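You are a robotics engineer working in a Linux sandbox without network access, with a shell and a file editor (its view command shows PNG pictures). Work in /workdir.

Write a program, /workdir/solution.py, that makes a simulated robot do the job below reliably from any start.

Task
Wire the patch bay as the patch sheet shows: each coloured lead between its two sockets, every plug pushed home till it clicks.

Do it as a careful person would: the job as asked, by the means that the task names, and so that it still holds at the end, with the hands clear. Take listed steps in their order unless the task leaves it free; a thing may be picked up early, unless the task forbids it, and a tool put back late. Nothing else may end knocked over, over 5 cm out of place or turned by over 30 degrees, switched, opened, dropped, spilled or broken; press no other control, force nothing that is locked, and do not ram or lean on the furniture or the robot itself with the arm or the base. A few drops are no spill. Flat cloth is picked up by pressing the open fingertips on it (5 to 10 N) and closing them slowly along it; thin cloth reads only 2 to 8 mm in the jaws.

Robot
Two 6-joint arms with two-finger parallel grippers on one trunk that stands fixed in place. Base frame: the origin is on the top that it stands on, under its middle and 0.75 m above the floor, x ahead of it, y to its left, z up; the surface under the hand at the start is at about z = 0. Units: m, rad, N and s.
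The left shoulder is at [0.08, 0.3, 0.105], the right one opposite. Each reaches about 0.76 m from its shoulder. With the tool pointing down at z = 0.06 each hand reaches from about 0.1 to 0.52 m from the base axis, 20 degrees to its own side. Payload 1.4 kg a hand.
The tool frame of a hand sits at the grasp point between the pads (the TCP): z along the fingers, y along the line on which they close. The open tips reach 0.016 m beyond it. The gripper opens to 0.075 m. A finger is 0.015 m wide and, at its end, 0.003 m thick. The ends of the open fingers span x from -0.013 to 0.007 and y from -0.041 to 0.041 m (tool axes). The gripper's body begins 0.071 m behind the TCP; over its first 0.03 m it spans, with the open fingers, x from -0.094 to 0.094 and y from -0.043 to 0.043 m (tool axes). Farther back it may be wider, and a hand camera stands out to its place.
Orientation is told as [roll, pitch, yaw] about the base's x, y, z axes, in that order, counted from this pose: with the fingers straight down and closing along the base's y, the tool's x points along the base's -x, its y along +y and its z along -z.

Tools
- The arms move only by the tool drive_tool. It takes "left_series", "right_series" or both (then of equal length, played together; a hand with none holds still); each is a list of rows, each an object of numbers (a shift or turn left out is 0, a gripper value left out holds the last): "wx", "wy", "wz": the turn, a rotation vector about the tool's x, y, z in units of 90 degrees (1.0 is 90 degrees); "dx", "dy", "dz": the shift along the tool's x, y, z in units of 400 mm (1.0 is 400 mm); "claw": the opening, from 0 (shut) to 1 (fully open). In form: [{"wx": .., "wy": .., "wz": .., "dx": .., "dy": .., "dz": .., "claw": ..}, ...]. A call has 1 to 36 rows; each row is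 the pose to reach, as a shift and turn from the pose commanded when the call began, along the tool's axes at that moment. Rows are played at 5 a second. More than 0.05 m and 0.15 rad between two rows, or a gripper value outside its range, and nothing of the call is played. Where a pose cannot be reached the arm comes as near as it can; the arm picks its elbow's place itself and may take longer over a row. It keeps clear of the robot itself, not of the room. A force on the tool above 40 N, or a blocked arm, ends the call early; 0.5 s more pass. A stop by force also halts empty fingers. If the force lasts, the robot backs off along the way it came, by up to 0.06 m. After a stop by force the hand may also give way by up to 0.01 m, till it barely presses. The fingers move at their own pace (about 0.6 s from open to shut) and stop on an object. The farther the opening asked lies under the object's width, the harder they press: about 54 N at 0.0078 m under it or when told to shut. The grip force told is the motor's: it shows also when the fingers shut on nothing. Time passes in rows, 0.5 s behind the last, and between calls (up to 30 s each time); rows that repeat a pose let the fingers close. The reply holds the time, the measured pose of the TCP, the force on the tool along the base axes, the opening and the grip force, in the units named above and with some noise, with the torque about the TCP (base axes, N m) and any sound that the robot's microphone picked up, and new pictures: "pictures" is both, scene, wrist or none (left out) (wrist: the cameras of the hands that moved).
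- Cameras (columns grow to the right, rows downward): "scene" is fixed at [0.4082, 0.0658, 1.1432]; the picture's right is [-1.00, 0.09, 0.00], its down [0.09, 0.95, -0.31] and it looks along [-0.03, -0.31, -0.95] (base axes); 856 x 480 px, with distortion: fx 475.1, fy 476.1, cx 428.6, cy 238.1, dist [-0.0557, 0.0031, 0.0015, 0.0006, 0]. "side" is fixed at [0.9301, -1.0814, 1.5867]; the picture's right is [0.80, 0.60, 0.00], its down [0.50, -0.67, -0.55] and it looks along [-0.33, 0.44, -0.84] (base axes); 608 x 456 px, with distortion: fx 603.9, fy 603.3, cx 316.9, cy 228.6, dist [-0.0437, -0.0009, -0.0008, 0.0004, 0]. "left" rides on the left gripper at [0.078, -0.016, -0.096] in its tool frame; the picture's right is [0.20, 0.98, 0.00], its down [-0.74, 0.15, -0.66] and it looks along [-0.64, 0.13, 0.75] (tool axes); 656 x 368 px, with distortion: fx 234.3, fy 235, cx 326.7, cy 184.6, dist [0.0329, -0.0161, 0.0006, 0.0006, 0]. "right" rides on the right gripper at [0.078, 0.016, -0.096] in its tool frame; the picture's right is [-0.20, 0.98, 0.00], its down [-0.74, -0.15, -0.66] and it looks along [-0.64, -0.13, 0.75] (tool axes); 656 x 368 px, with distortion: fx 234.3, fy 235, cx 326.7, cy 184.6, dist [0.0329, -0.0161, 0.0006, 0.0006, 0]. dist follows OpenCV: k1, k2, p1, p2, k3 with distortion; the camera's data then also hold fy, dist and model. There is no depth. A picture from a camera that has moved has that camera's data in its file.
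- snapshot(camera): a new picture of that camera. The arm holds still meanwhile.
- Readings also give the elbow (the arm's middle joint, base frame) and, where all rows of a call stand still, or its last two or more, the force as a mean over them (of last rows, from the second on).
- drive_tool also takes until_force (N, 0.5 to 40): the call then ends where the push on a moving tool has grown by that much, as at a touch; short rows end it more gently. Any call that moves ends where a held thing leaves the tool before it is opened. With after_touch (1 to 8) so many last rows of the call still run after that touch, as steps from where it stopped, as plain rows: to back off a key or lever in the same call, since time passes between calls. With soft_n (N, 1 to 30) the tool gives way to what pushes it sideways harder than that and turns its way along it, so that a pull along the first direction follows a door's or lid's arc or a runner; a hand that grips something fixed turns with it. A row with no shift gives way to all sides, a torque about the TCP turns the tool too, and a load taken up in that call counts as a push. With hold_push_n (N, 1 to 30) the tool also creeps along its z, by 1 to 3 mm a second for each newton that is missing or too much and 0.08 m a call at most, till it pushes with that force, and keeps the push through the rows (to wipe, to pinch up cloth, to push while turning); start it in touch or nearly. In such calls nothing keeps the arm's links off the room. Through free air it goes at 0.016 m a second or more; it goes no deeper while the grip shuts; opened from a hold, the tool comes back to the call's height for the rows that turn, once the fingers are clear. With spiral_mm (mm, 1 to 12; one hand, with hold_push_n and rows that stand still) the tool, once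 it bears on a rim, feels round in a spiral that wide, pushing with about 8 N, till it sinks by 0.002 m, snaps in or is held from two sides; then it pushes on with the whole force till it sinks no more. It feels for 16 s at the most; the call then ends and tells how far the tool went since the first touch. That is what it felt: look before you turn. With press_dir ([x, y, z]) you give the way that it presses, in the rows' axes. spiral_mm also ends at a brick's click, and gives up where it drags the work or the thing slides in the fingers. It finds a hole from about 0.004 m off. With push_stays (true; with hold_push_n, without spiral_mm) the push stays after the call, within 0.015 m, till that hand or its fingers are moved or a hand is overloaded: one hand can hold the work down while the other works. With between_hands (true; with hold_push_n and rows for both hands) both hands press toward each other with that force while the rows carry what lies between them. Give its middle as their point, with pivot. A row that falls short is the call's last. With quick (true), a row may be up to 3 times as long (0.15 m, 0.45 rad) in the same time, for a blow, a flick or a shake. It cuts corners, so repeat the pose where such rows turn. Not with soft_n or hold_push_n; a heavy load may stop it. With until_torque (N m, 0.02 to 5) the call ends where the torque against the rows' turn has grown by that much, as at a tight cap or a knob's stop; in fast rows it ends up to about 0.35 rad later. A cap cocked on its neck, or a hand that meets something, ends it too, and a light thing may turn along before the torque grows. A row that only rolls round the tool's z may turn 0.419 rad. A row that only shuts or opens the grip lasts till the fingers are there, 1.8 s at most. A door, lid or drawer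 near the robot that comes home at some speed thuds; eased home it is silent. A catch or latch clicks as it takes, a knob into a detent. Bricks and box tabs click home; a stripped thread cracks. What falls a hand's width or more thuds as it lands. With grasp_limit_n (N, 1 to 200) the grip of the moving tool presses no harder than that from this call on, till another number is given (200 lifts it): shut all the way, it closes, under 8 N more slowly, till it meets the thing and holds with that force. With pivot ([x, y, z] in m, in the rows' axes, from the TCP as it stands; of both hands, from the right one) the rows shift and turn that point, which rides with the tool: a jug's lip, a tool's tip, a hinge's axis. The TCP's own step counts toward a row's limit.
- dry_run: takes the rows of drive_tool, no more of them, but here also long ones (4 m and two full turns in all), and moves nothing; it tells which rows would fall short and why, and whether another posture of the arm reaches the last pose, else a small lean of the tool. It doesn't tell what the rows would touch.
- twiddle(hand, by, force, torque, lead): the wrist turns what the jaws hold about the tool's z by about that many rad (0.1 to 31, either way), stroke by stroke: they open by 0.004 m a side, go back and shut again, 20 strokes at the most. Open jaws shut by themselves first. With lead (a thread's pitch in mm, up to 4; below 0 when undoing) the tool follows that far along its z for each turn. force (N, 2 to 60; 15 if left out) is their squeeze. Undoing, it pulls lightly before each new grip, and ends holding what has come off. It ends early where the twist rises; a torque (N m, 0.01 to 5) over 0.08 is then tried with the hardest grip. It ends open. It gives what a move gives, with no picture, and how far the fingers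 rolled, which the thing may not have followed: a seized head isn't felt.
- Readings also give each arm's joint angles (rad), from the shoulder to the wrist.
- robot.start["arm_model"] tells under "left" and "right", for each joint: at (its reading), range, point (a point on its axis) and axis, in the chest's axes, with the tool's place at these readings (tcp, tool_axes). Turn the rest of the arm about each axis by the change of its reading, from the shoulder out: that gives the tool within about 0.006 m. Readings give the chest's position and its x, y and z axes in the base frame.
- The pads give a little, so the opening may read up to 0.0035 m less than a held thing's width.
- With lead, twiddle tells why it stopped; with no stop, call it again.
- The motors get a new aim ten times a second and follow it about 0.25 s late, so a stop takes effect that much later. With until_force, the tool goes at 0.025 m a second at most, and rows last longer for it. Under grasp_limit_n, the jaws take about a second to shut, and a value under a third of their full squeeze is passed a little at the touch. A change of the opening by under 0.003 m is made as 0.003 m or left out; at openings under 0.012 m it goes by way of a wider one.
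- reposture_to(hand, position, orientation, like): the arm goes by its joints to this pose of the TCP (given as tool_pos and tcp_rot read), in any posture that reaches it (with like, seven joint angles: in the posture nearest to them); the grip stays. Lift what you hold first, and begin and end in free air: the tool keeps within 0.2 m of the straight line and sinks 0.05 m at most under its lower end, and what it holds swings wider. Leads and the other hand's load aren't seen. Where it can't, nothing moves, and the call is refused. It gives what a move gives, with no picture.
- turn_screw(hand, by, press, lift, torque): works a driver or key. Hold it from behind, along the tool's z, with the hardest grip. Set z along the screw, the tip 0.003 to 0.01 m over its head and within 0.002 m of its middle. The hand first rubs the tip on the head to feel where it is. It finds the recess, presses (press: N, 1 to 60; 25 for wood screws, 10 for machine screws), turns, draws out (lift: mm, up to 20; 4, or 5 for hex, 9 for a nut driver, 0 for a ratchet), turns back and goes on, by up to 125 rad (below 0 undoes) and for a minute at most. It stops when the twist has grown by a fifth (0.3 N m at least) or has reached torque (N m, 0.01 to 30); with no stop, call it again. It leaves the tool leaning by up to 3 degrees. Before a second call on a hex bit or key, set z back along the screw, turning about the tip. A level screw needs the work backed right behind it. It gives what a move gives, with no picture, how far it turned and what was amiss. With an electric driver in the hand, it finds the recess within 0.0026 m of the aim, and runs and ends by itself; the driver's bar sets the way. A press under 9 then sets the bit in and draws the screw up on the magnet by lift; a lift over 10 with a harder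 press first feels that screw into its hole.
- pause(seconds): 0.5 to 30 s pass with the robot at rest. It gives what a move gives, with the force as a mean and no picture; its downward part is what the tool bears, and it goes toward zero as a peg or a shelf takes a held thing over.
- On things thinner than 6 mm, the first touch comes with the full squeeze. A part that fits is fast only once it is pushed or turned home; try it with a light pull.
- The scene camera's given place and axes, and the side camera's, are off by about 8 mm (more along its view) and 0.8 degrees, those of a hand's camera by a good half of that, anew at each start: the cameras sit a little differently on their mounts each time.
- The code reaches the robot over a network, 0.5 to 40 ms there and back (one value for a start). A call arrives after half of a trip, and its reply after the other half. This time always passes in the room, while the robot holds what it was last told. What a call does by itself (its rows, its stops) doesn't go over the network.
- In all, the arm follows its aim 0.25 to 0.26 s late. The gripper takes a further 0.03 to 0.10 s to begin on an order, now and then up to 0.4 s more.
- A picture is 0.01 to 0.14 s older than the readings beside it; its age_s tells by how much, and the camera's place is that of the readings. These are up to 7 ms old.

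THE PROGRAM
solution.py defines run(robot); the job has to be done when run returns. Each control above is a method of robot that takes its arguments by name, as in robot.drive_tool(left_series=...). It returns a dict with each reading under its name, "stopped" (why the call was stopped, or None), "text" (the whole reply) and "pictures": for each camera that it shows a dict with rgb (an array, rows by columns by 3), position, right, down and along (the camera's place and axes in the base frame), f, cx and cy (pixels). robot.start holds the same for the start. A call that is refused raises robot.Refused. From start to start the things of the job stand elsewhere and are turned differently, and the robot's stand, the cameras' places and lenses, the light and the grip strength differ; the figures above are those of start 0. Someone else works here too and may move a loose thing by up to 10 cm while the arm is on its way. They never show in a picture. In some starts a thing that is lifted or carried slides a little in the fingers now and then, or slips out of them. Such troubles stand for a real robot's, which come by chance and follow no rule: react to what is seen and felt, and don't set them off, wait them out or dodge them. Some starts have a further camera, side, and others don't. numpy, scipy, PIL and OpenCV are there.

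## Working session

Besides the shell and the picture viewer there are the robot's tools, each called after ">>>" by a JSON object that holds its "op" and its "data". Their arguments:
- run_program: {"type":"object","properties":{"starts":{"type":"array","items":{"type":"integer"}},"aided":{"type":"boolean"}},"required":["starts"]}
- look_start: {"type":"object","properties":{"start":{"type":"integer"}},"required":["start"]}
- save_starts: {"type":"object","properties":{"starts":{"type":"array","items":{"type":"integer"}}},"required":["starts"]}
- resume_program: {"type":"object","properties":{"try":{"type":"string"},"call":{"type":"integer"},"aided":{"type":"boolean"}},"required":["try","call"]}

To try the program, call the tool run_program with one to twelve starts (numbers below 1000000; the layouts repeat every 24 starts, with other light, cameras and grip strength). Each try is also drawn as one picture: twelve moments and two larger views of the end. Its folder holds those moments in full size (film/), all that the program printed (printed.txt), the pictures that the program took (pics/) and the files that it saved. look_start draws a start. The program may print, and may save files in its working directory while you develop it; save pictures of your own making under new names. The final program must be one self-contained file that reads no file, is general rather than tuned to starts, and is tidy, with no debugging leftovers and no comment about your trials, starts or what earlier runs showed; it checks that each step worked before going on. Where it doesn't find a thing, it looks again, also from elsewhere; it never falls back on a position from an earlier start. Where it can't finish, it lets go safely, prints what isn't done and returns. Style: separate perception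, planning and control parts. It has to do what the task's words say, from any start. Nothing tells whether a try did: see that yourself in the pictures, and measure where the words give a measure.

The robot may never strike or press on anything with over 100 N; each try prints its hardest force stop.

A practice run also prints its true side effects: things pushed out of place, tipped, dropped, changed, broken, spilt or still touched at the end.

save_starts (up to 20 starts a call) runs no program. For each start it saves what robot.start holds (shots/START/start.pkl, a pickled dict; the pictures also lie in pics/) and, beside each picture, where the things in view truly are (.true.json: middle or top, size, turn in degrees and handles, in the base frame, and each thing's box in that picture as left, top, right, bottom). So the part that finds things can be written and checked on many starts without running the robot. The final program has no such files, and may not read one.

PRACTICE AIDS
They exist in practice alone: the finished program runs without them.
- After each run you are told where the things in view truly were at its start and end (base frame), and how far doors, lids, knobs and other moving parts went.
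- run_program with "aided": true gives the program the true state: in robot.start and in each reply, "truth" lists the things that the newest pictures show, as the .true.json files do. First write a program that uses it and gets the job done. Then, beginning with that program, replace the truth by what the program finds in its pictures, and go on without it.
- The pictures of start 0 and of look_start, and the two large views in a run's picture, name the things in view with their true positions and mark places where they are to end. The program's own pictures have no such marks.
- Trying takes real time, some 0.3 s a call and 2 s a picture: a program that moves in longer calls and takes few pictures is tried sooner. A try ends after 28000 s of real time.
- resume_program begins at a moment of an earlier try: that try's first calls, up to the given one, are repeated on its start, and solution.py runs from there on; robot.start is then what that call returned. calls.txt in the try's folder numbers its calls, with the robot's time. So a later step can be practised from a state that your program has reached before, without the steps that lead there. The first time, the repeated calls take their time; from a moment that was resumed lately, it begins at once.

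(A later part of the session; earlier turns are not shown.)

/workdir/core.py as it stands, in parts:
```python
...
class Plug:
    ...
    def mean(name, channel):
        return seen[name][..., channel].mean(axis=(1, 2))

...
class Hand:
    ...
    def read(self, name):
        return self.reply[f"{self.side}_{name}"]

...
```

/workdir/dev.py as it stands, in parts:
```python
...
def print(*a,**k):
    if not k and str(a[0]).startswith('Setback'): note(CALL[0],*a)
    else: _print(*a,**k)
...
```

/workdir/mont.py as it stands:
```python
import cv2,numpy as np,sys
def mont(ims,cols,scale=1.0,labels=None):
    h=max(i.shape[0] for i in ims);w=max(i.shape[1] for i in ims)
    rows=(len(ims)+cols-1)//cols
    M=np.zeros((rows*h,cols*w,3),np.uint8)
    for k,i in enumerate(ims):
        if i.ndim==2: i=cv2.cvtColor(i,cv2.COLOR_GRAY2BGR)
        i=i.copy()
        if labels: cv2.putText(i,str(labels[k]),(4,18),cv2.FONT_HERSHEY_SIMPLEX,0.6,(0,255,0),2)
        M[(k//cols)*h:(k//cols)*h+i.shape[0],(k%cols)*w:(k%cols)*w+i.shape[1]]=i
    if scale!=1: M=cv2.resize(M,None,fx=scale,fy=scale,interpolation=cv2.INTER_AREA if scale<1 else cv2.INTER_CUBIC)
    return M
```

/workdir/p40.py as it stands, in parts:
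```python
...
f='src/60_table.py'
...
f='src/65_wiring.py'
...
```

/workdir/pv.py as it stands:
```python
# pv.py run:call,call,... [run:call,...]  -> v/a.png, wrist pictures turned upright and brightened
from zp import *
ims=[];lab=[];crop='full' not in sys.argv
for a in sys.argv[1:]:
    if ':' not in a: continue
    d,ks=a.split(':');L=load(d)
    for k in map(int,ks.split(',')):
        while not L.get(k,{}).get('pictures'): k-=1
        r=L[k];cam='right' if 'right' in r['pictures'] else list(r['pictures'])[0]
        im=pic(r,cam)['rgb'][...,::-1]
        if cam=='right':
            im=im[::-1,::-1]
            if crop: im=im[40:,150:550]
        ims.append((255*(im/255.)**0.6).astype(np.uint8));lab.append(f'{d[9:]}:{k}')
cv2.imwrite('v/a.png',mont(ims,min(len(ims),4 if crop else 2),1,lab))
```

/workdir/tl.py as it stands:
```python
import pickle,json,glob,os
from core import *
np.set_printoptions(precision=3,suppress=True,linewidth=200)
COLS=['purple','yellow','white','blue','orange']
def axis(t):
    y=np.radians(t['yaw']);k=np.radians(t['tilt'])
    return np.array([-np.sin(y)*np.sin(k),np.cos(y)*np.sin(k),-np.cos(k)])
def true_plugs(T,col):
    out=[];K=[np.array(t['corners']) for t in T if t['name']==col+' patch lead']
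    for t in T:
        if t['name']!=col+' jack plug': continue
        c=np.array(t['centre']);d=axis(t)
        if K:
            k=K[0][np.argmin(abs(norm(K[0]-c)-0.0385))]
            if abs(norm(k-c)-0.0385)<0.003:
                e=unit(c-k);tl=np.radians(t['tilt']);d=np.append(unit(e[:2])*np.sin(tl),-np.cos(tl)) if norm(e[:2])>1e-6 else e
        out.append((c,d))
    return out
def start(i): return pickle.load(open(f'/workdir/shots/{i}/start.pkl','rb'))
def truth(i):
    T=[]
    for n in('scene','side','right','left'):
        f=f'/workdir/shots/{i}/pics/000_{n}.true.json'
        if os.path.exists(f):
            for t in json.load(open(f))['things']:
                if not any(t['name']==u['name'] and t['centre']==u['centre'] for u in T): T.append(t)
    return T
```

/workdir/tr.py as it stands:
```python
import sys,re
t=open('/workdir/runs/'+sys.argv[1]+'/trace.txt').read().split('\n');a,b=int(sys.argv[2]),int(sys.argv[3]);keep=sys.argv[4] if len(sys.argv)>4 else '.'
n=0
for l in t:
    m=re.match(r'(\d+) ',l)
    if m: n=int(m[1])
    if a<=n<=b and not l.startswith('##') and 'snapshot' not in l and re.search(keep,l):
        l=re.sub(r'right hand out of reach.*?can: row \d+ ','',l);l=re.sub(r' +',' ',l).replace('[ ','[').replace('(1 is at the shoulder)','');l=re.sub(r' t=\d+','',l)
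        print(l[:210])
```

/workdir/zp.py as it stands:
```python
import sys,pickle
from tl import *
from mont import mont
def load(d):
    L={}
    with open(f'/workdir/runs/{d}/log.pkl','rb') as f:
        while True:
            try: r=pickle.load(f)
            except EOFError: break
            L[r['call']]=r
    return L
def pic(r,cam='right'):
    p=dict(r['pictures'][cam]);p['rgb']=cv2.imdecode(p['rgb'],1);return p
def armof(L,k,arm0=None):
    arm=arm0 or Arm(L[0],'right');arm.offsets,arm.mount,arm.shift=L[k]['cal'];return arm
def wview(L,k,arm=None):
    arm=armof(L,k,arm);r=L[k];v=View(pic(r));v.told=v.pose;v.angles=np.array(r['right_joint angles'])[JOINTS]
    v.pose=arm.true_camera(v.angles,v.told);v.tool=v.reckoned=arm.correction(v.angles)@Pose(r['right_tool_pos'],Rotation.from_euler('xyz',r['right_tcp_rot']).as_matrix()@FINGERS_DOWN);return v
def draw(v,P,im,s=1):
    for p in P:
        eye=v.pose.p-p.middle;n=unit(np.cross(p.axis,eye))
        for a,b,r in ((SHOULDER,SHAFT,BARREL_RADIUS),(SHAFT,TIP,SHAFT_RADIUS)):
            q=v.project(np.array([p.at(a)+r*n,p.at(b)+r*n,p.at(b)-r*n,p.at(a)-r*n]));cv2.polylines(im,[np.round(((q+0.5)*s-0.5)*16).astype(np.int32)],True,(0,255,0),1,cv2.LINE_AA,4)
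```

View /workdir/v/a.png

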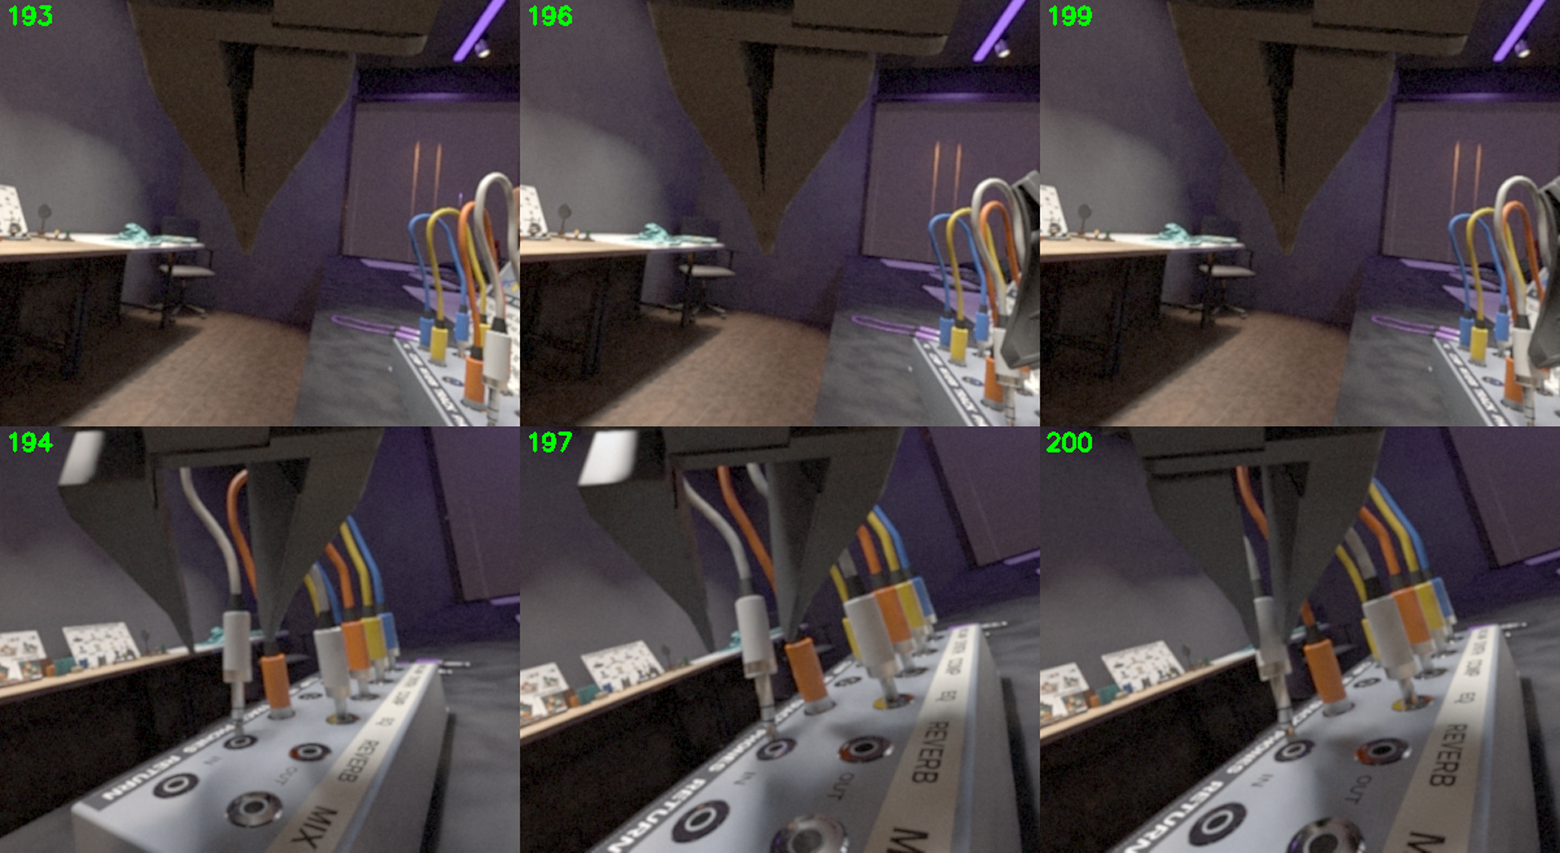

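```bash
cd /workdir && cat runs/039_start31/printed.txt | head -c 1000; grep -n "CHECKPOINT" runs/039_start31/trace.txt | tr '\n' ' '; python3 tr.py 039_start31 150 330 'hanging|find_standing|< take |< land|lay_down p|grasp G|CHECK|< find_lead' | cut -c1-170 | head -50
```

```text
54 push_in stopped in row 10 : the force on the tool passed its limit at 42 N (th ; bbl 112 ; bye 220 ; bor 356 ; 401 Setback: the white lead would not stand on the bay ; bwh 768 ; 580 Setback: the white plug slipped from the fingers ; bwh 1150 ; 592 take_upright stopped in row 1 : the force on the tool passed its limit at 40 N (the ; 593 Setback: the free white plug could not be taken ; home 3
cpu 89
18:CHECKPOINT 0 call 13 121:CHECKPOINT 1 call 70 249:CHECKPOINT 2 call 139 392:CHECKPOINT 3 call 218 744:CHECKPOINT 4 call 404 1091:CHECKPOINT 5 call 584  hanging 1 T:[260 108 366]/1 [228 149 272]/10 [89 60 76]
 < take (P([11.1 1.3 17.7] [0.82 -0.01 0.58] 0.87), 1)
 < find_standing P([312.5 -277.4 81.7] [-0.21 -0.16 -0.97] 1.20)
 < find_standing P([310.1 -269.5 74.2] [-0.01 -0.04 -1. ] 1.01)
 < land (P([11.2 1.3 18.6] [0.83 -0.01 0.55] 0.93), P([310.1 -269.5 74.2] [-0.01 -0.04 -1. ] 1.01))
 < find_standing None
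 < find_standing P([317.5 -273.1 82.1] [-0.17 -0.16 -0.97] 1.20)
 < land (P([4.7 1.0 16.3] [0.8 -0.02 0.6 ] 0.87), P([317.5 -273.1 82.1] [-0.17 -0.16 -0.97] 1.20))
 < find_standing P([318.8 -275.3 82.0] [-0.24 -0.12 -0.96] 1.13)
CHECKPOINT 3 call 218
 < find_lead ((P([165.3 -210.5 7.2] [-0.99 0.13 0. ] 0.96), P([170.4 -165.9 7.2] [-1. -0.01 0. ] 0.96)), )
 grasp G([180 -212 7] -0.015 0.0 -7/0)
 grasp G([184 -219 7] -0.015 0.0 2/0)
 hanging 1 T:[162 -162 366]/2 [169 -123 297]/34 [46 37 87]
 < take (P([4.1 0.8 21.2] [0.82 -0.01 0.57] 0.83), 1)
 < find_standing P([319.0 -260.8 66.5] [-0.61 0.58 -0.54] 1.01)
 < find_standing P([357.0 -296.2 79.7] [-0.23 0.32 -0.92] 0.87)
 < find_standing None
 < land (P([3.8 1.1 22.0] [0.83 -0.01 0.56] 1.01), None)
 < find_standing P([336.0 -273.8 66.0] [-0.64 0.58 -0.5 ] 0.96)
 < land (P([4.0 0.9 22.2] [0.83 -0. 0.55] 0.97), P([336.0 -273.8 66.0] [-0.64 0.58 -0.5 ] 0.96))
 < find_standing P([294.1 -217.6 78.0] [0.35 -0.27 -0.9 ] 0.84)
 < find_standing P([253.6 -236.2 73.6] [0.3 -0.58 -0.75] 0.90)
 < find_standing P([252.7 -242.3 73.0] [0.36 -0.54 -0.77] 0.82)
 < find_lead ((P([170.6 -146.1 7.2] [-0.67 -0.74 0. ] 0.95), P([188.0 -128.7 7.2] [-1. 0.03 0. ] 0.76)), )
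 grasp G([248 -124 7] -0.06 0.007 7/-32)
 < find_lead ((P([169.7 -144.0 7.2] [-0.62 -0.79 0. ] 0.95), P([187.7 -129.8 7.2] [-1. -0.02 0. ] 0.80)), )
 grasp G([273 -121 7] -0.085 0.007 1/-22)
 < find_lead ((P([171.1 -145.5 7.2] [-0.66 -0.75 0. ] 0.91), P([188.9 -129.5 7.2] [-1. 0.02 0. ] 0.72)), )
 grasp G([211 -101 7] -0.06 0.0 48/-22)
 grasp G([184 -91 7] -0.06 0.0 70/-31)
 grasp G([159 -85 7] -0.06 0.0 72/-31)
 grasp G([138 -80 7] -0.06 0.0 84/-32)
 < find_lead ((P([184.6 -144.8 7.2] [-0.2 -0.98 0. ] 1.05)), )
 grasp G([188 -130 7] -0.015 0.0 78/-34)
```

```bash
cd /workdir && python3 tr.py 039_start31 219 250 | cut -c1-175 | head -52
```

```text
 lying_plugs white [164 -210 7]/90 0.99 err [-1.7 -1.8 0.2] tip [-1.8 -2.2 0.2] 1deg; [170 -166 7]/90 0.92 err [-2.2 -1.1 0.2] tip [-2.2 -2.3 0.2] 2deg; T:[166 -208 7]/90 [172
220 take.find_lead p=[199 -183 104] 14/-0/-0 e=[-1 1 -1] w=74.8 
221 take.find_lead p=[199 -183 104] 14/-0/-0 e=[-1 1 -1] w=74.8 
 lying_plugs white [165 -210 7]/90 0.96 err [-0.7 -2.5 0.2] tip [-0.7 -2.9 0.2] 1deg; [170 -166 7]/90 0.96 err [-1.6 -0.9 0.2] tip [-1.6 -1.5 0.2] 1deg; T:[166 -208 7]/90 [172
 < find_lead ((P([165.3 -210.5 7.2] [-0.99 0.13 0. ] 0.96), P([170.4 -165.9 7.2] [-1. -0.01 0. ] 0.96)), )
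 grasp G([180 -212 7] -0.015 0.0 -7/0)
222 take.pinch p=[180 -210 66] -8/0/-0 e=[-0 2 -1] w=28.1 
223 take.pinch p=[181 -211 29] -8/0/-0 e=[0 1 -0] w=28.1 
 lying_plugs white [169 -220 7]/90 0.91 err [2.0 -2.8 -2.8] tip [1.7 -7.3 -6.8] 9deg; [181 -220 7]/90 0.64 err [14.1 -3.0 -2.8] tip [14.2 -4.6 -6.8] 6deg; T:[167 -217 10]/96 [
 grasp G([184 -219 7] -0.015 0.0 2/0)
224 take.pinch p=[183 -218 6] 2/-0/0 e=[-1 2 4] w=28.1 
225 take.pinch p=[183 -216 6] 1/-0/1 e=[-0 4 4] w=12.8 
 < pinch P([10.5 -0.0 8.9] [1. -0. 0.01] 0.00)
226 stand_up.drag p=[160 -156 7] 39/-0/0 e=[1 2 1] w=12.8 
 < drag True
227 stand_up.swivel p=[161 -158 7] 39/-0/-0 e=[1 1 1] w=17.7 
228 stand_up.swivel p=[159 -155 13] 39/-34/-0 e=[-1 1 3] w=17.9 
 lying_plugs white [163 -152 7]/90 0.90 err [0.5 -1.6 -3.8] tip [7.0 -19.5 -9.8] 30deg; [154 -159 7]/90 0.59 err [-8.5 -9.1 -3.8] tip [-15.5 9.5 -9.8] 31deg; T:[162 -150 11]/9
229 stand_up.swivel p=[167 -148 15] 39/-37/-0 e=[-8 -4 10] w=17.9 
230 stand_up.swivel p=[174 -142 16] 39/-37/-0 e=[-8 -4 11] w=17.9 
231 stand_up.swivel p=[175 -142 16] 39/-37/-0 e=[-8 -4 11] w=12.1 
 < swivel P([7.9 0.0 21.4] [0.8 0. 0.61] 0.00)
232 take.stand_up p=[172 -173 80] 1/52/-1 e=[-0 2 -4] w=11.9 
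 held th=55 [4.1 0.8 21.2] 0.83 tip [172.2 -173.4 29.7] lean 3.9 err [-2.4 -0.6 1.1] tip [-3.9 1.8 1.0] 4deg n 0 fix [0.0 0.0 0.0] T:[177 -172 67]/5 [226 -128 28]/45
 < stand_up P([4.1 0.8 21.2] [0.82 -0.01 0.57] 0.83)
233 bring.take p=[166 -177 378] 39/59/2 e=[-2 3 -6] w=12.1 
 hanging 1 T:[162 -162 366]/2 [169 -123 297]/34 [46 37 87]
 < take (P([4.1 0.8 21.2] [0.82 -0.01 0.57] 0.83), 1)
234 set_in.land p=[296 -268 381] -10/55/-0 e=[-0 3 -4] w=12.1 
235 set_in.land p=[275 -254 128] -44/55/-0 e=[-0 1 -2] w=12.1 
236 set_in.land p=[267 -265 105] -44/55/-0 e=[-1 3 -2] w=12.1 
 held th=56 [3.8 0.9 22.3] 0.96 tip [269.6 -267.3 54.8] lean 0.9 err [0.2 -1.4 0.3] tip [0.7 -0.6 0.3] 1deg n 4 fix [-0.7 -0.1 0.6] T:[270 -266 93]/2 [323 -262 67]/57
 standing_plugs white [362 -265 81]/23 0.76 err [38.7 -2.5 14.2] tip [46.4 -28.7 -0.2] 47deg; [359 -245 81]/21 0.74 err [36.5 16.5 14.1] tip [45.3 -7.1 -1.0] 45deg; T:[270 -26
 standing_plugs white [319 -261 67]/57 1.01 err [-4.0 1.2 -0.5] tip [-5.0 0.4 -0.3] 2deg; [353 -286 66]/60 0.91 err [30.4 -24.4 -1.4] tip [30.1 -23.1 0.5] 3deg; T:[270 -266 93
 < find_standing P([319.0 -260.8 66.5] [-0.61 0.58 -0.54] 1.01)
237 set_in.land p=[303 -284 190] -44/56/-1 e=[-1 1 -5] w=12.1 
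238 set_in.land p=[303 -284 128] -44/56/-0 e=[-0 2 -2] w=12.1 
239 set_in.land p=[266 -265 105] -44/56/-0 e=[-1 2 -3] w=12.1 
 held th=56 [3.3 0.9 22.3] 0.99 tip [269.3 -269.9 55.2] lean 1.0 err [0.3 -2.2 -0.3] tip [1.4 -2.2 -0.3] 2deg n 4 fix [-0.7 -1.2 0.4] T:[269 -267 94]/2 [344 -291 80]/27
 standing_plugs white [339 -283 79]/27 0.84 err [-5.3 8.2 -1.0] tip [-4.6 9.1 -0.9] 2deg; [360 -245 81]/23 0.78 err [16.0 45.9 0.7] tip [14.2 29.8 -0.3] 24deg; T:[269 -267 94]
 standing_plugs white [357 -296 80]/23 0.87 err [13.0 -5.2 -0.3] tip [17.0 -4.7 -1.3] 6deg; [343 -290 79]/25 0.86 err [-0.6 1.2 -1.1] tip [-0.9 -0.9 -1.6] 3deg; T:[269 -267 94
 < find_standing P([357.0 -296.2 79.7] [-0.23 0.32 -0.92] 0.87)
240 set_in.land p=[280 -300 190] -43/55/-1 e=[-1 3 -5] w=12.1 
241 set_in.land p=[281 -301 127] -43/55/-1 e=[-0 2 -3] w=12.1 
242 set_in.land p=[267 -266 105] -44/55/-0 e=[-0 1 -2] w=12.1 
 held th=56 [3.8 1.1 22.0] 1.01 tip [269.0 -269.1 54.9] lean 0.9 err [-0.4 -1.0 0.4] tip [0.7 -0.1 0.3] 2deg n 4 fix [-0.7 -1.2 0.3] T:[270 -268 93]/3 [334 -291 76]/37
 standing_plugs white [360 -246 81]/22 0.78 err [26.3 45.3 5.2] tip [29.4 32.8 0.3] 21deg; [357 -261 81]/23 0.76 err [23.2 30.2 5.3] tip [25.5 15.3 0.7] 24deg; T:[270 -268 93]
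 standing_plugs white [228 -225 66]/59 0.69 err [-42.2 42.5 -26.6] tip [-18.1 61.8 -8.2] 56deg; [257 -197 61]/69 0.66 err [-12.9 70.5 -32.0] tip [16.4 51.5 -7.5] 67deg; T:[270
 < find_standing None
 < land (P([3.8 1.1 22.0] [0.83 -0.01 0.56] 1.01), None)
243 bring.set_in p=[267 -267 380] -4/55/-0 e=[1 2 -5] w=12.1 
244 set_in.land p=[295 -268 380] -8/55/-1 e=[-1 2 -5] w=12.1 
```

```bash
cd /workdir && cat > t44.py <<'EOF'
from zp import *
L=load(sys.argv[1]);ims=[];lab=[]
for k in map(int,sys.argv[2].split(',')):
    while not L.get(k,{}).get('pictures'): k-=1
    P=L[k]['pictures'];cam='right' if 'right' in P else 'scene' if 'scene' in P else 'left'
    im=pic(L[k],cam)['rgb'][...,::-1];im=(255*(im/255.)**0.6).astype(np.uint8)
    im=im[::-1,::-1][40:,150:550] if cam!='scene' else cv2.resize(im[100:300,400:644],(400,328),interpolation=cv2.INTER_CUBIC)
    ims.append(im);lab.append(str(k))
cv2.imwrite('v/a.png',mont(ims,min(4,len(ims)),1,lab))
EOF
python3 t44.py 039_start31 219,221,224,229,232,233,236,239
```

```text
(no output)
```

View /workdir/v/a.png

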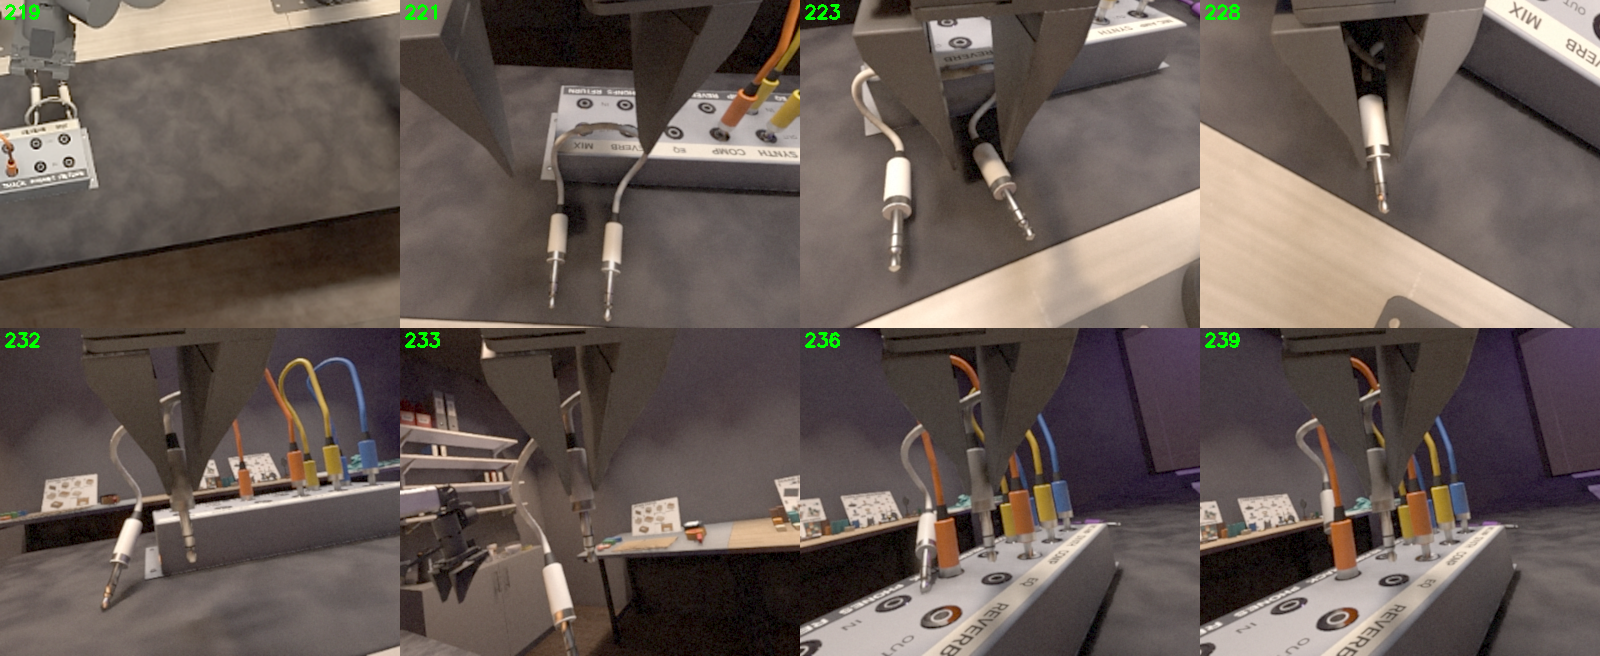

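```bash
cd /workdir && cat > t45.py <<'EOF'
import glob,re,numpy as np
rows=[]
for d in sorted(glob.glob('runs/03[4-9]*')):
    try: T=open(d+'/trace.txt').read().split('\n')
    except: continue
    free=None;seen=None
    for l in T:
        m=re.match(r'\s+< land \(P\(.*?\), P\(\[(.*?)\] \[(.*?)\] ([\d.]+)',l)
        if m: free=[np.array(x.split(),float) for x in m.groups()[:2]];seen=None
        m=re.match(r'\s+< find_standing P\(\[(.*?)\] \[(.*?)\] ([\d.]+)',l)
        if m and free is not None: seen=np.array(m[2].split(),float)
        if free is not None and (l.startswith('   < take_free') or (l.startswith('   < take_upright None'))):
            a=np.array([.72,-.69,0]);b=np.array([.69,.72,0]);f=lambda x:(round(np.degrees(np.arctan2(-x@a,-x[2]))),round(np.degrees(np.arcsin(x@b))))
            rows.append((d[6:].replace('start',''),f(free[1]),f(seen) if seen is not None else None,'None' not in l));free=None
print(len(rows),sum(r[3] for r in rows))
print([r for r in rows if not r[3]])
print([r[1:3] for r in rows if r[3] and r[2] and np.hypot(*r[2])>17])
EOF
python3 t45.py; cat src/32_clutter.py
```

```text
73 57
[('36_23', (-4, 25), None, False), ('37_14', (6, -2), None, False), ('39_25', (1, 3), (-2, 15), False), ('39_25', (-1, 4), (-10, 15), False), ('39_25', (12, 20), (2, 17), False), ('39_31', (1, -4), None, False), ('39_31', (-1, -2), None, False), ('39_31', (60, -1), (-39, -8), False), ('39_31', (-8, -6), (-7, -8), False), ('39_31', (-9, -13), (-28, -12), False), ('39_31', (40, 7), None, False), ('39_31', (34, -4), None, False), ('39_43', (16, 6), None, False), ('39_43', (31, 11), None, False), ('39_43', (35, -1), None, False), ('39_43', (-7, 1), (-12, -1), False)]
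[((-6, -9), (-13, -14))]
class Clutter:
    """A map of where leads of other colours than one lie on the table."""

    CELL = 0.002

    def __init__(self, colour, centre):
        self.colours = [other for other in HUES if other != colour]
        self.grid = plane_grid(0.22, 0.58, self.CELL) + centre * [1, 1, 0] + 0.004 * UP
        self.taken = np.zeros(self.grid.shape[:2], bool)
        self.distances = np.ones(self.grid.shape[:2], np.float32)

    def update(self, view, own_plugs, reach):
        """Take over what the view shows within reach of its camera."""
        pixels = view.project(self.grid)
        shown = (sample_image(view.open, pixels) > 0.99) & (norm(self.grid - view.pose.p) < reach)
        logs = cv2.GaussianBlur(sample_image(view.logs, pixels), (0, 0), 0.5)

        def standing_out(image):
            image = np.where(shown, image, 9.0).astype(np.float32)
            return cv2.morphologyEx(image, cv2.MORPH_TOPHAT, cv2.getStructuringElement(cv2.MORPH_ELLIPSE, (11, 11)))
        bright = ramp(standing_out(logs.max(axis=-1)), 0.3, 0.7)
        not_metal = np.all([np.ones_like(shown)] + [plug.gaps(self.grid, COLLAR) > 0.009 for plug in own_plugs], axis=0)
        matches = [colour_match(logs, colour) * bright * (True if HUES[colour] else not_metal) for colour in self.colours]
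        self.taken = np.where(shown, np.max(matches, axis=0) > 0.45, self.taken)
        count, labels, stats, _ = cv2.connectedComponentsWithStats(self.taken.astype(np.uint8))
        self.taken &= stats[labels, cv2.CC_STAT_AREA] >= 12
        self.distances = cv2.distanceTransform((~self.taken).astype(np.uint8), cv2.DIST_L2, 3) * self.CELL

    def gaps(self, points):
        """How far points on the table are from the nearest of these leads."""
        cells = np.round((points - self.grid[0, 0])[..., :2] / self.CELL).astype(int)
        cells = np.clip(cells, 0, np.array(self.taken.shape) - 1)
        return self.distances[cells[..., 0], cells[..., 1]]
```

```bash
cd /workdir && python3 tr.py 039_start43 12 212 'hanging|standing_plugs|< take |< land|lay_down p|grasp G|CHECK|< find_lead|< take_up|seated' | sed 's/err .*deg;//; s/standing_plugs/sp/' | cut -c1-150 | head -64
```

```text
 < find_lead ((P([141.7 -14.4 7.2] [-0.98 0.18 0. ] 1.03), P([143.0 21.2 7.2] [-0.99 0.13 0. ] 0.97)), )
 grasp G([156 -17 7] -0.015 0.0 -10/-34)
 grasp G([156 -18 7] -0.015 0.0 -11/-34)
 hanging 1 T:[188 109 369]/1 [177 132 245]/19 [105 23 103]
 < take (P([8.6 -0.5 20.6] [0.85 0.01 0.53] 0.86), 1)
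 sp blue [338 -401 80]/18 1.12  T:[269 -397 97]/0 [334 -398 81]/24
 sp blue [337 -398 81]/17 1.14  T:[269 -397 97]/1 [335 -396 81]/21
 < land (P([8.4 -0.3 21.4] [0.86 0. 0.51] 0.90), P([337.0 -397.9 80.8] [-0.13 0.27 -0.95] 1.14))
 seated_plug blue [271 -397 64]/1 1.01  T:[271 -398 66]/1 [304 -313 55]/79
 sp blue [344 -417 78]/34 0.46  T:[272 -398 66]/3 [306 -315 53]/82
 sp blue [293 -318 69]/53 0.62  T:[272 -398 66]/3 [306 -315 53]/82
 < take_upright None
 seated_plug blue [271 -397 67]/0 1.08  T:[272 -398 66]/2 [306 -315 53]/82
 < take_upright P([9.2 0.0 19.0] [0.79 -0. 0.61] 0.00)
 sp blue [337 -399 77]/33 1.14  T:[271 -399 99]/1 [335 -397 78]/34
 < land (P([6.6 -0.3 18.4] [0.8 -0.01 0.59] 0.91), P([336.8 -398.7 76.7] [-0.24 0.49 -0.84] 1.14))
 seated_plug blue [271 -398 67]/1 1.00  T:[271 -398 67]/1 [318 -343 55]/77
 sp blue [311 -373 80]/24 0.47  T:[272 -398 67]/3 [303 -325 53]/82
 sp blue [265 -383 81]/15 0.65  T:[272 -398 67]/3 [303 -325 53]/82
 < take_upright None
 seated_plug blue [270 -397 68]/1 1.10  T:[272 -398 67]/2 [303 -325 55]/78
 < take_upright P([10.0 -0.0 17.9] [0.79 -0. 0.61] 0.00)
 < find_lead ((P([152.5 60.2 7.2] [-0.95 0.3 0. ] 1.03), P([175.9 160.0 7.2] [-0.8 0.6 0. ] 0.98)), )
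 grasp G([224 124 7] -0.06 0.0 -37/-34)
 grasp G([223 123 7] -0.06 0.0 -37/-34)
 < find_lead ((P([272.2 113.2 7.2] [-0.57 0.82 0. ] 0.98), P([217.6 41.4 7.2] [-0.65 0.76 0. ] 0.89)), )
 grasp G([281 101 7] -0.015 0.0 -55/-34)
 grasp G([280 101 7] -0.015 0.0 -56/-34)
 < find_lead ((P([215.5 40.1 7.2] [-0.6 0.8 0. ] 0.97), P([330.1 102.5 7.2] [-0.15 0.99 0. ] 0.93)), )
 grasp G([269 -26 7] -0.085 0.0035 -53/-34)
 grasp G([264 -29 7] -0.085 0.0 -55/-34)
 < find_lead ((P([329.6 99.1 7.2] [-0.71 0.7 0. ] 1.10), P([293.7 54.1 7.2] [-0.6 0.8 0. ] 0.97)), )
 grasp G([324 2 7] -0.06 -0.007 -53/-34)
 grasp G([324 1 7] -0.06 0.0 -61/-34)
 < find_lead ((P([215.6 28.2 7.2] [-0.52 0.86 0. ] 0.98), P([345.7 84.8 7.2] [0.05 1. 0. ] 0.91)), )
 grasp G([223 15 7] -0.015 0.0 -59/-34)
 grasp G([221 16 7] -0.015 0.0 -60/-34)
 hanging 1 T:[246 62 370]/4 [232 112 240]/10 [105 49 112]
 < take (P([9.2 -0.6 20.1] [0.82 0.03 0.57] 0.90), 1)
 sp blue [334 -382 79]/24 1.12  T:[268 -396 96]/5 [330 -380 80]/28
 sp blue [335 -383 78]/29 1.14  T:[270 -395 95]/2 [332 -381 79]/31
 sp blue [334 -383 76]/35 1.12  T:[271 -397 94]/1 [332 -382 77]/35
 < land (P([10.4 -0.5 18.9] [0.78 0. 0.62] 0.95), P([334.2 -383.0 76.3] [-0.42 0.39 -0.82] 1.12))
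 seated_plug blue [271 -397 65]/1 1.05  T:[271 -398 65]/0 [318 -364 75]/23
 sp blue [315 -359 81]/22 0.57  T:[272 -398 65]/2 [317 -360 76]/16
 sp blue [326 -369 61]/69 0.75  T:[272 -398 65]/2 [317 -360 76]/16
 < take_upright None
 seated_plug blue [271 -397 65]/0 0.85  T:[271 -398 65]/1 [251 -378 63]/64
 < take_upright P([7.1 0.0 15.3] [0.78 0. 0.62] 0.00)
 sp blue [286 -403 81]/25 0.47  T:[271 -398 96]/2 [287 -448 39]/19
 sp blue [290 -429 81]/24 0.64  T:[271 -398 96]/2 [287 -448 39]/19
 < land (P([5.8 -0.6 15.2] [0.8 -0. 0.6] 0.90), None)
 < find_lead ((P([209.9 18.9 7.2] [-0.73 0.68 0. ] 1.06), P([257.5 24.0 7.2] [0.43 0.9 0. ] 0.92)), )
 grasp G([221 9 7] -0.015 0.0 -43/-10)
 grasp G([220 7 7] -0.015 0.0 -47/-34)
 hanging -1 T:[247 48 369]/2 [289 12 258]/10 [95 -50 93]
 < take (P([5.3 0.3 23.9] [0.8 0.03 0.6 ] 0.84), -1)
 sp blue [266 -401 77]/10 1.18  T:[306 -355 98]/2 [267 -404 76]/13
 < land (P([5.6 -0.1 24.1] [0.78 0.02 0.63] 0.91), P([265.8 -400.6 76.7] [0.16 0.08 -0.98] 1.18))
 seated_plug blue [309 -354 66]/0 1.00  T:[309 -354 66]/1 [267 -404 76]/13
 sp blue [265 -401 76]/12 1.17  T:[309 -354 66]/1 [267 -404 76]/13
 < take_upright P([9.4 -0.0 16.1] [0.79 0. 0.61] 0.00)
 seated_plug blue [271 -398 66]/0 1.01  T:[309 -354 66]/1 [271 -398 66]/1
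CHECKPOINT 1 call 212
```

```bash
cd /workdir && python3 tr.py 039_start43 14 30 | sed 's/err .*deg;//; s/standing_plugs/sp/' | cut -c1-170 | head -40; python3 t44.py 039_start43 12,14,16,19,20,21,24,27
```

```text
14 take.find_lead p=[171 17 107] 75/0/-0 e=[4 -0 2] w=75.0 
 lying_plugs blue [142 -14 7]/90 1.03  T:[142 -14 7]/88 [143 21 7]/90
 < find_lead ((P([141.7 -14.4 7.2] [-0.98 0.18 0. ] 1.03), P([143.0 21.2 7.2] [-0.99 0.13 0. ] 0.97)), )
 grasp G([156 -17 7] -0.015 0.0 -10/-34)
15 take.pinch p=[159 -17 69] -10/-34/-0 e=[2 -0 2] w=28.5 
16 take.pinch p=[157 -18 32] -10/-34/0 e=[1 -1 3] w=28.5 
 lying_plugs blue [141 -15 7]/90 0.99  T:[142 -14 7]/88 [143 21 7]/90
 grasp G([156 -18 7] -0.015 0.0 -11/-34)
17 take.pinch p=[156 -17 8] -11/-34/1 e=[1 0 2] w=28.5 
18 take.pinch p=[154 -19 7] -12/-34/-0 e=[-1 -2 2] w=12.7 
 < pinch P([7.7 0.0 19.8] [0.83 0. 0.55] 0.00)
19 stand_up.drag p=[161 51 10] -20/-33/-0 e=[2 -1 1] w=12.7 
 < drag True
20 stand_up.swivel p=[161 51 10] -20/-33/-0 e=[2 -1 1] w=17.7 
21 stand_up.swivel p=[163 51 11] -20/-34/0 e=[0 0 1] w=17.7 
 lying_plugs blue [151 58 7]/90 0.98  T:[151 59 7]/89 [163 81 7]/90
22 stand_up.swivel p=[163 52 9] -20/-34/0 e=[0 1 4] w=17.7 
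23 stand_up.swivel p=[163 52 9] -20/-34/-0 e=[0 1 4] w=12.7 
 < swivel P([7.6 0.0 19.9] [0.83 0. 0.56] 0.00)
24 take.stand_up p=[192 108 80] -10/55/-1 e=[-2 -1 -2] w=12.7 
 held th=58 [8.6 -0.5 20.6] 0.86 tip [190.1 108.3 26.4] lean 2.5 err [0.7 -1.1 0.9] tip [0.4 -1.1 0.9] 1deg n 0 fix [0.0 0.0 0.0] T:[191 109 64]/2 [154 116 15]/70
 < stand_up P([8.6 -0.5 20.6] [0.85 0.01 0.53] 0.86)
25 bring.take p=[193 108 386] 70/57/-0 e=[0 -2 -2] w=12.7 
 hanging 1 T:[188 109 369]/1 [177 132 245]/19 [105 23 103]
 < take (P([8.6 -0.5 20.6] [0.85 0.01 0.53] 0.86), 1)
26 set_in.land p=[277 -386 384] -38/57/-1 e=[-3 0 -4] w=12.7 
27 set_in.land p=[276 -383 134] -44/57/0 e=[-2 1 -0] w=12.7 
28 set_in.land p=[269 -396 112] -44/58/-0 e=[-2 0 1] w=12.7 
 held th=60 [8.5 -1.0 21.7] 0.93 tip [268.9 -396.6 57.7] lean 1.8 err [0.7 -0.6 -0.8] tip [-0.1 0.4 -0.8] 2deg n 3 fix [0.6 0.7 0.3] T:[269 -397 97]/0 [334 -398 81]/24
 sp blue [338 -401 80]/18 1.12  T:[269 -397 97]/0 [334 -398 81]/24
 < find_standing P([337.6 -400.9 80.3] [-0.08 0.29 -0.95] 1.12)
29 set_in.land p=[267 -397 194] -44/59/-0 e=[-0 1 -5] w=12.7 
30 set_in.land p=[267 -398 135] -44/59/-0 e=[-1 -0 1] w=12.7 
```

View /workdir/v/a.png

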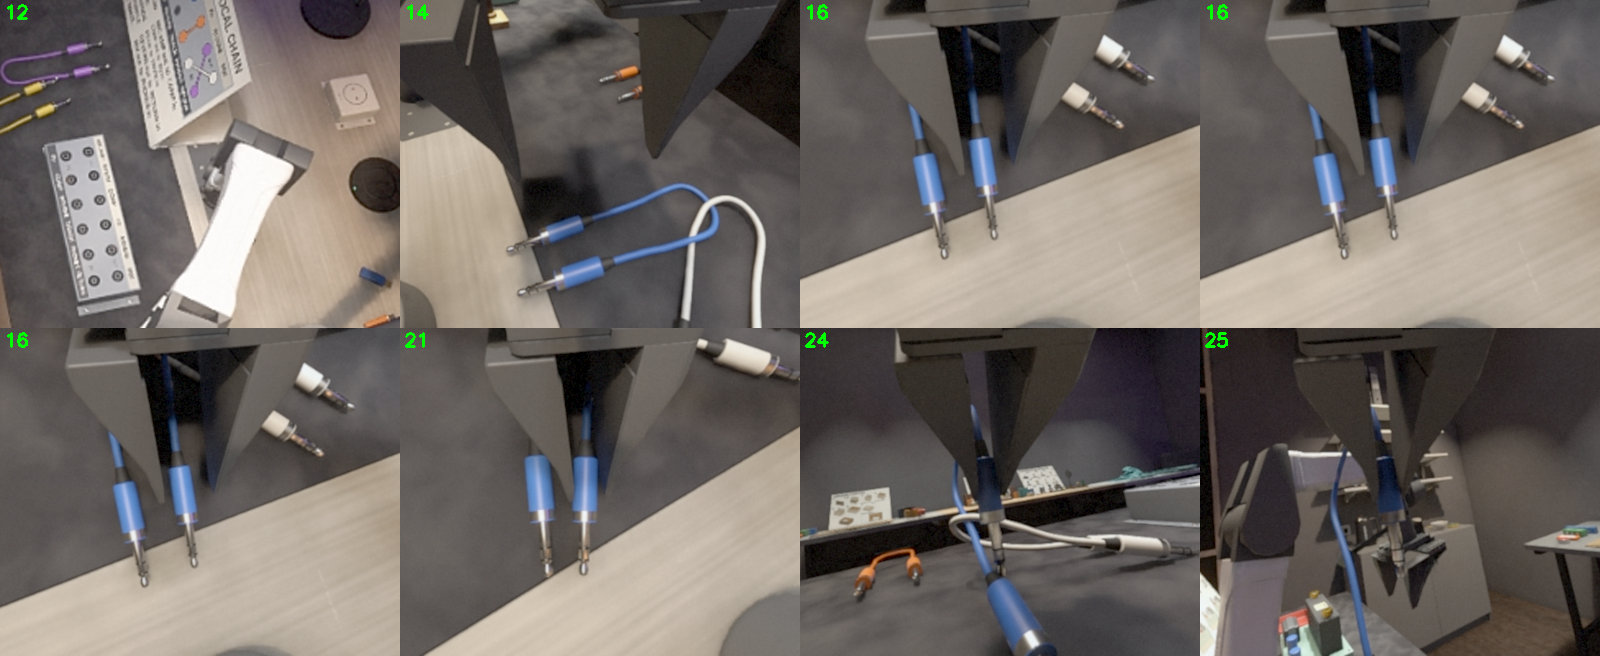

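```bash
cd /workdir && cat > t46.py <<'EOF'
import glob,re,numpy as np,sys
rows=[]
for d in sorted(glob.glob('runs/'+sys.argv[1])):
    try: T=open(d+'/trace.txt').read().split('\n')
    except: continue
    moves=[];last=None;first=True;npinch=0
    for l in T:
        if l.startswith('CHECK'): first=True;npinch=0
        if 'lay_down' in l or 'Setback' in l: first=False
        m=re.match(r'\d+ (\S+) t=\d+ p=\[(.*?)\] (-?\d+)/(-?\d+)/',l)
        if m:
            p=np.array(m[2].split(),float);h=float(m[3]);t=float(m[4])
            if m[1].endswith('pinch'): moves=[]
            if m[1].endswith('drag') or m[1]=='take.stand_up':
                q=p.copy()
                if m[1]=='take.stand_up': q=p-np.array([np.cos(np.radians(h)),np.sin(np.radians(h)),0])*0;q0=last[0]-53*np.array([np.cos(np.radians(last[1])),np.sin(np.radians(last[1])),0])
                else: q0=last[0]
                a=np.radians(last[1]);dd=q-q0;moves.append((m[1][-4],dd[0]*np.cos(a)+dd[1]*np.sin(a),-dd[0]*np.sin(a)+dd[1]*np.cos(a),(h-last[1]+180)%360-180))
            last=(p,h,t)
        if l.startswith('   < pinch P'): npinch+=1
        m=re.match(r'\s+hanging (-?\d)\s+T:(.*)',l)
        if m and first:
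            P=re.findall(r'\[(.*?)\](?:/(\d+))?',m[2])
            if len(P)<3: continue
            o=np.array(P[2][0].split(),float);lean=max(int(P[0][1]),int(P[1][1]));t=np.radians(last[2]);s=np.sign(o[1])
            fw=-(o[0]-7)*np.cos(t)+(o[2]-19)*np.sin(t);dn=(o[0]-7)*np.sin(t)+(o[2]-19)*np.cos(t)
            rows.append((d[6:].replace('start',''),npinch,s,fw,abs(o[1]),dn,lean,[(k,round(a),round(b*s),round(c*s)) for k,a,b,c in moves]));first=False
rows.sort(key=lambda r:sum(m[2] for m in r[-1]))
print(len(rows))
R=np.array([[sum(m[1] for m in r[-1]),sum(m[2] for m in r[-1]),sum(m[3] for m in r[-1]),r[-1][-1][1],r[-1][-1][2],r[-1][-1][3],*r[3:7],r[1]] for r in rows if r[-1]])
np.save('t46.npy',R)
for name,c in (('toward total',1),('ahead total',0),('swing total',2),('raise ahead',3),('raise toward',4),('raise swing',5)):
    o=np.argsort(R[:,c]);print(name,' | '.join('%.0f..%.0f: fw %.0f±%.0f side %.0f±%.0f lean %.0f'%(R[g,c].min(),R[g,c].max(),R[g,6].mean(),R[g,6].std(),R[g,7].mean(),R[g,7].std(),R[g,9].mean()) for g in np.array_split(o,5)))
for r in rows:
    if r[6]>12 or abs(r[3])>22 or not 30<r[4]<66: print(r[0],r[1],'s%d fw %.0f side %.0f dn %.0f lean %d'%r[2:7],r[7])
EOF
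python3 t46.py '03[4-9]*'
```

```text
72
toward total -99..-42: fw 11±10 side 48±11 lean 10 | -42..-19: fw 10±9 side 49±9 lean 11 | -17..-4: fw 11±8 side 56±13 lean 10 | -4..25: fw 12±7 side 48±16 lean 14 | 28..133: fw 10±10 side 55±13 lean 11
ahead total -37..25: fw 8±10 side 50±10 lean 13 | 26..37: fw 14±8 side 52±12 lean 12 | 37..43: fw 12±6 side 55±15 lean 11 | 44..58: fw 9±10 side 50±15 lean 10 | 60..137: fw 11±8 side 50±12 lean 10
swing total -99..-24: fw 9±7 side 50±10 lean 11 | -24..-3: fw 10±8 side 59±9 lean 9 | -1..7: fw 17±8 side 47±18 lean 16 | 8..25: fw 7±9 side 47±10 lean 10 | 25..63: fw 10±9 side 52±12 lean 9
raise ahead -37..31: fw 11±12 side 51±12 lean 12 | 31..37: fw 8±8 side 54±5 lean 10 | 37..40: fw 12±6 side 51±18 lean 13 | 43..61: fw 13±11 side 45±14 lean 11 | 62..137: fw 10±5 side 55±10 lean 10
raise toward -64..-25: fw 6±8 side 46±7 lean 11 | -25..-15: fw 13±11 side 49±8 lean 12 | -14..-3: fw 13±9 side 54±15 lean 10 | 0..24: fw 11±6 side 49±17 lean 14 | 25..84: fw 11±7 side 58±11 lean 10
raise swing -99..-19: fw 12±12 side 46±11 lean 13 | -19..-5: fw 8±7 side 51±9 lean 10 | -3..1: fw 10±8 side 53±8 lean 10 | 2..10: fw 14±7 side 51±16 lean 14 | 10..34: fw 10±9 side 55±16 lean 10
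37_14 1 s1 fw 24 side 63 dn 118 lean 7 [('d', 13, -118, -18), ('d', 30, 27, -1)]
37_5 1 s1 fw 18 side 67 dn 97 lean 7 [('d', 12, -80, -29), ('d', 26, 30, 19)]
37_5 1 s1 fw 31 side 25 dn 71 lean 14 [('d', 63, -40, 3), ('d', 57, -8, 11)]
39_28 1 s1 fw 16 side 35 dn 97 lean 13 [('d', -39, -50, 31), ('d', 29, 2, -20)]
39_30 1 s1 fw 15 side 33 dn 94 lean 13 [('d', -34, -6, 62), ('d', 24, -31, -19)]
39_31 1 s1 fw -6 side 39 dn 101 lean 25 [('d', 3, -33, -38)]
39_26 1 s1 fw 23 side 48 dn 94 lean 9 [('d', 9, -17, 48), ('d', 44, -11, -19)]
39_27 1 s1 fw 23 side 62 dn 107 lean 8 [('d', 30, -23, -16)]
39_43 1 s1 fw 17 side 44 dn 85 lean 13 [('d', 96, -20, -1)]
39_26 1 s1 fw 24 side 36 dn 96 lean 14 [('d', 60, -19, -49)]
37_14 1 s1 fw 29 side 56 dn 107 lean 11 [('d', 34, -17, 3)]
39_40 1 s1 fw -1 side 37 dn 91 lean 13 [('d', 58, -15, 16)]
39_25 1 s1 fw 25 side 81 dn 112 lean 4 [('d', 1, 2, 55), ('d', 43, -10, -30)]
39_30 1 s1 fw 12 side 36 dn 94 lean 13 [('d', 58, -7, -57)]
37_5 1 s1 fw 10 side 71 dn 111 lean 3 [('d', 3, -5, 32), ('d', 40, 0, 31)]
39_30 1 s1 fw 6 side 66 dn 103 lean 9 [('d', 38, -5, 2)]
39_47 1 s1 fw 16 side 52 dn 100 lean 13 [('d', 37, -4, 2)]
39_25 1 s1 fw 14 side 39 dn 92 lean 13 [('d', 39, 0, -52)]
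39_25 1 s-1 fw 26 side 15 dn 69 lean 36 [('d', 37, 23, 4)]
39_25 1 s-1 fw 16 side 13 dn 59 lean 37 [('d', 37, 24, 7)]
39_40 1 s1 fw 12 side 49 dn 104 lean 13 [('d', -42, -19, -14), ('d', 91, 56, -10)]
39_31 1 s1 fw 38 side 37 dn 68 lean 34 [('d', -22, 60, 38), ('d', 31, -22, -38)]
39_35 1 s1 fw -5 side 75 dn 98 lean 6 [('d', 23, 41, -44), ('d', 28, -3, 20)]
37_5 1 s1 fw 1 side 69 dn 101 lean 7 [('d', -60, -36, -27), ('d', 66, 84, 11)]
39_31 1 s1 fw 2 side 68 dn 103 lean 7 [('d', -6, 4, -35), ('d', 69, 53, -9)]
39_43 1 s1 fw 17 side 23 dn 128 lean 19 [('d', -8, 70, -8), ('d', 61, 63, 10)]
```

```bash
cd /workdir && for r in 037_start14 039_start31; do grep -B12 -m1 "< take_upright None" runs/$r/trace.txt | grep -v "align\|push_in" | sed 's/err .*deg;//; s/standing_plugs/sp/; s/  */ /g' | cut -c1-150; echo; done; grep -B8 "< take_upright None" runs/039_start31/trace.txt | sed -n 10,18p | sed 's/err .*deg;//; s/standing_plugs/sp/; s/  */ /g' | cut -c1-150
```

```text
35 set_in.seat t=64 p=[271 -400 81] -44/56/-0 e=[0 -1 1] w=12.4 
36 set_in.seat t=65 p=[272 -400 81] -44/57/0 e=[1 -1 1] w=24.3 
 seated_plug blue [273 -401 66]/0 1.03 T:[271 -398 66]/1 [292 -290 57]/75
 < seat P([272.5 -400.8 65.8] [-0.01 -0. -1. ] 1.03)
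37 set_in.back_off t=66 p=[251 -381 87] -44/56/0 e=[-0 -1 -1] w=24.3 
38 set_in.take_upright t=67 p=[320 -363 100] -42/46/-3 e=[-1 -0 -1] w=31.3 
 sp blue [361 -408 68]/55 0.59 T:[271 -398 66]/1 [279 -309 57]/76
 sp blue [415 -467 59]/73 0.74 T:[271 -398 66]/1 [279 -309 57]/76
 < find_standing None
 < take_upright None

89 set_in.seat t=148 p=[273 -359 81] -44/60/-1 e=[0 -1 1] w=12.8 
90 set_in.seat t=150 p=[273 -358 80] -44/59/-1 e=[0 0 -0] w=24.8 
 seated_plug yellow [271 -355 66]/0 1.06 T:[271 -355 66]/1 [320 -319 83]/10
 < seat P([271.4 -355.4 65.8] [ 0. -0. -1.] 1.06)
91 set_in.back_off t=151 p=[253 -337 84] -44/58/-1 e=[-0 1 -4] w=24.8 
92 take_free.take_upright t=152 p=[299 -297 99] -39/51/-7 e=[-1 -1 -4] w=31.8 
 sp yellow [316 -316 84]/6 0.36 T:[271 -355 66]/1 [320 -319 83]/10
 sp yellow [268 -346 76]/35 0.75 T:[271 -355 66]/1 [320 -319 83]/10
 < find_standing None
 < take_upright None

--
167 set_in.seat t=277 p=[273 -314 81] -44/57/-1 e=[1 1 2] w=24.7 
 seated_plug orange [271 -313 65]/0 1.03 T:[271 -312 66]/1 [310 -268 74]/2
 < seat P([271.4 -313.2 65.4] [-0.01 -0. -1. ] 1.03)
168 set_in.back_off t=278 p=[252 -294 83] -43/56/-2 e=[-1 1 -4] w=24.7 
169 take_free.take_upright t=280 p=[288 -250 90] -41/53/-4 e=[-2 -1 -4] w=31.6 
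 sp orange [304 -267 77]/36 0.49 T:[271 -312 66]/1 [310 -268 74]/2
 sp orange [256 -275 74]/42 0.76 T:[271 -312 66]/1 [310 -268 74]/2
 < find_standing None
```

```bash
cd /workdir && python3 tr.py 039_start43 140 185 'take_free.take_up' | head -3; python3 pv.py 039_start31:92,169,83 039_start43:160
```

```text
160 take_free.take_upright p=[281 -371 90] -42/20/-7 e=[-37 -2 -1] w=32.2 
```

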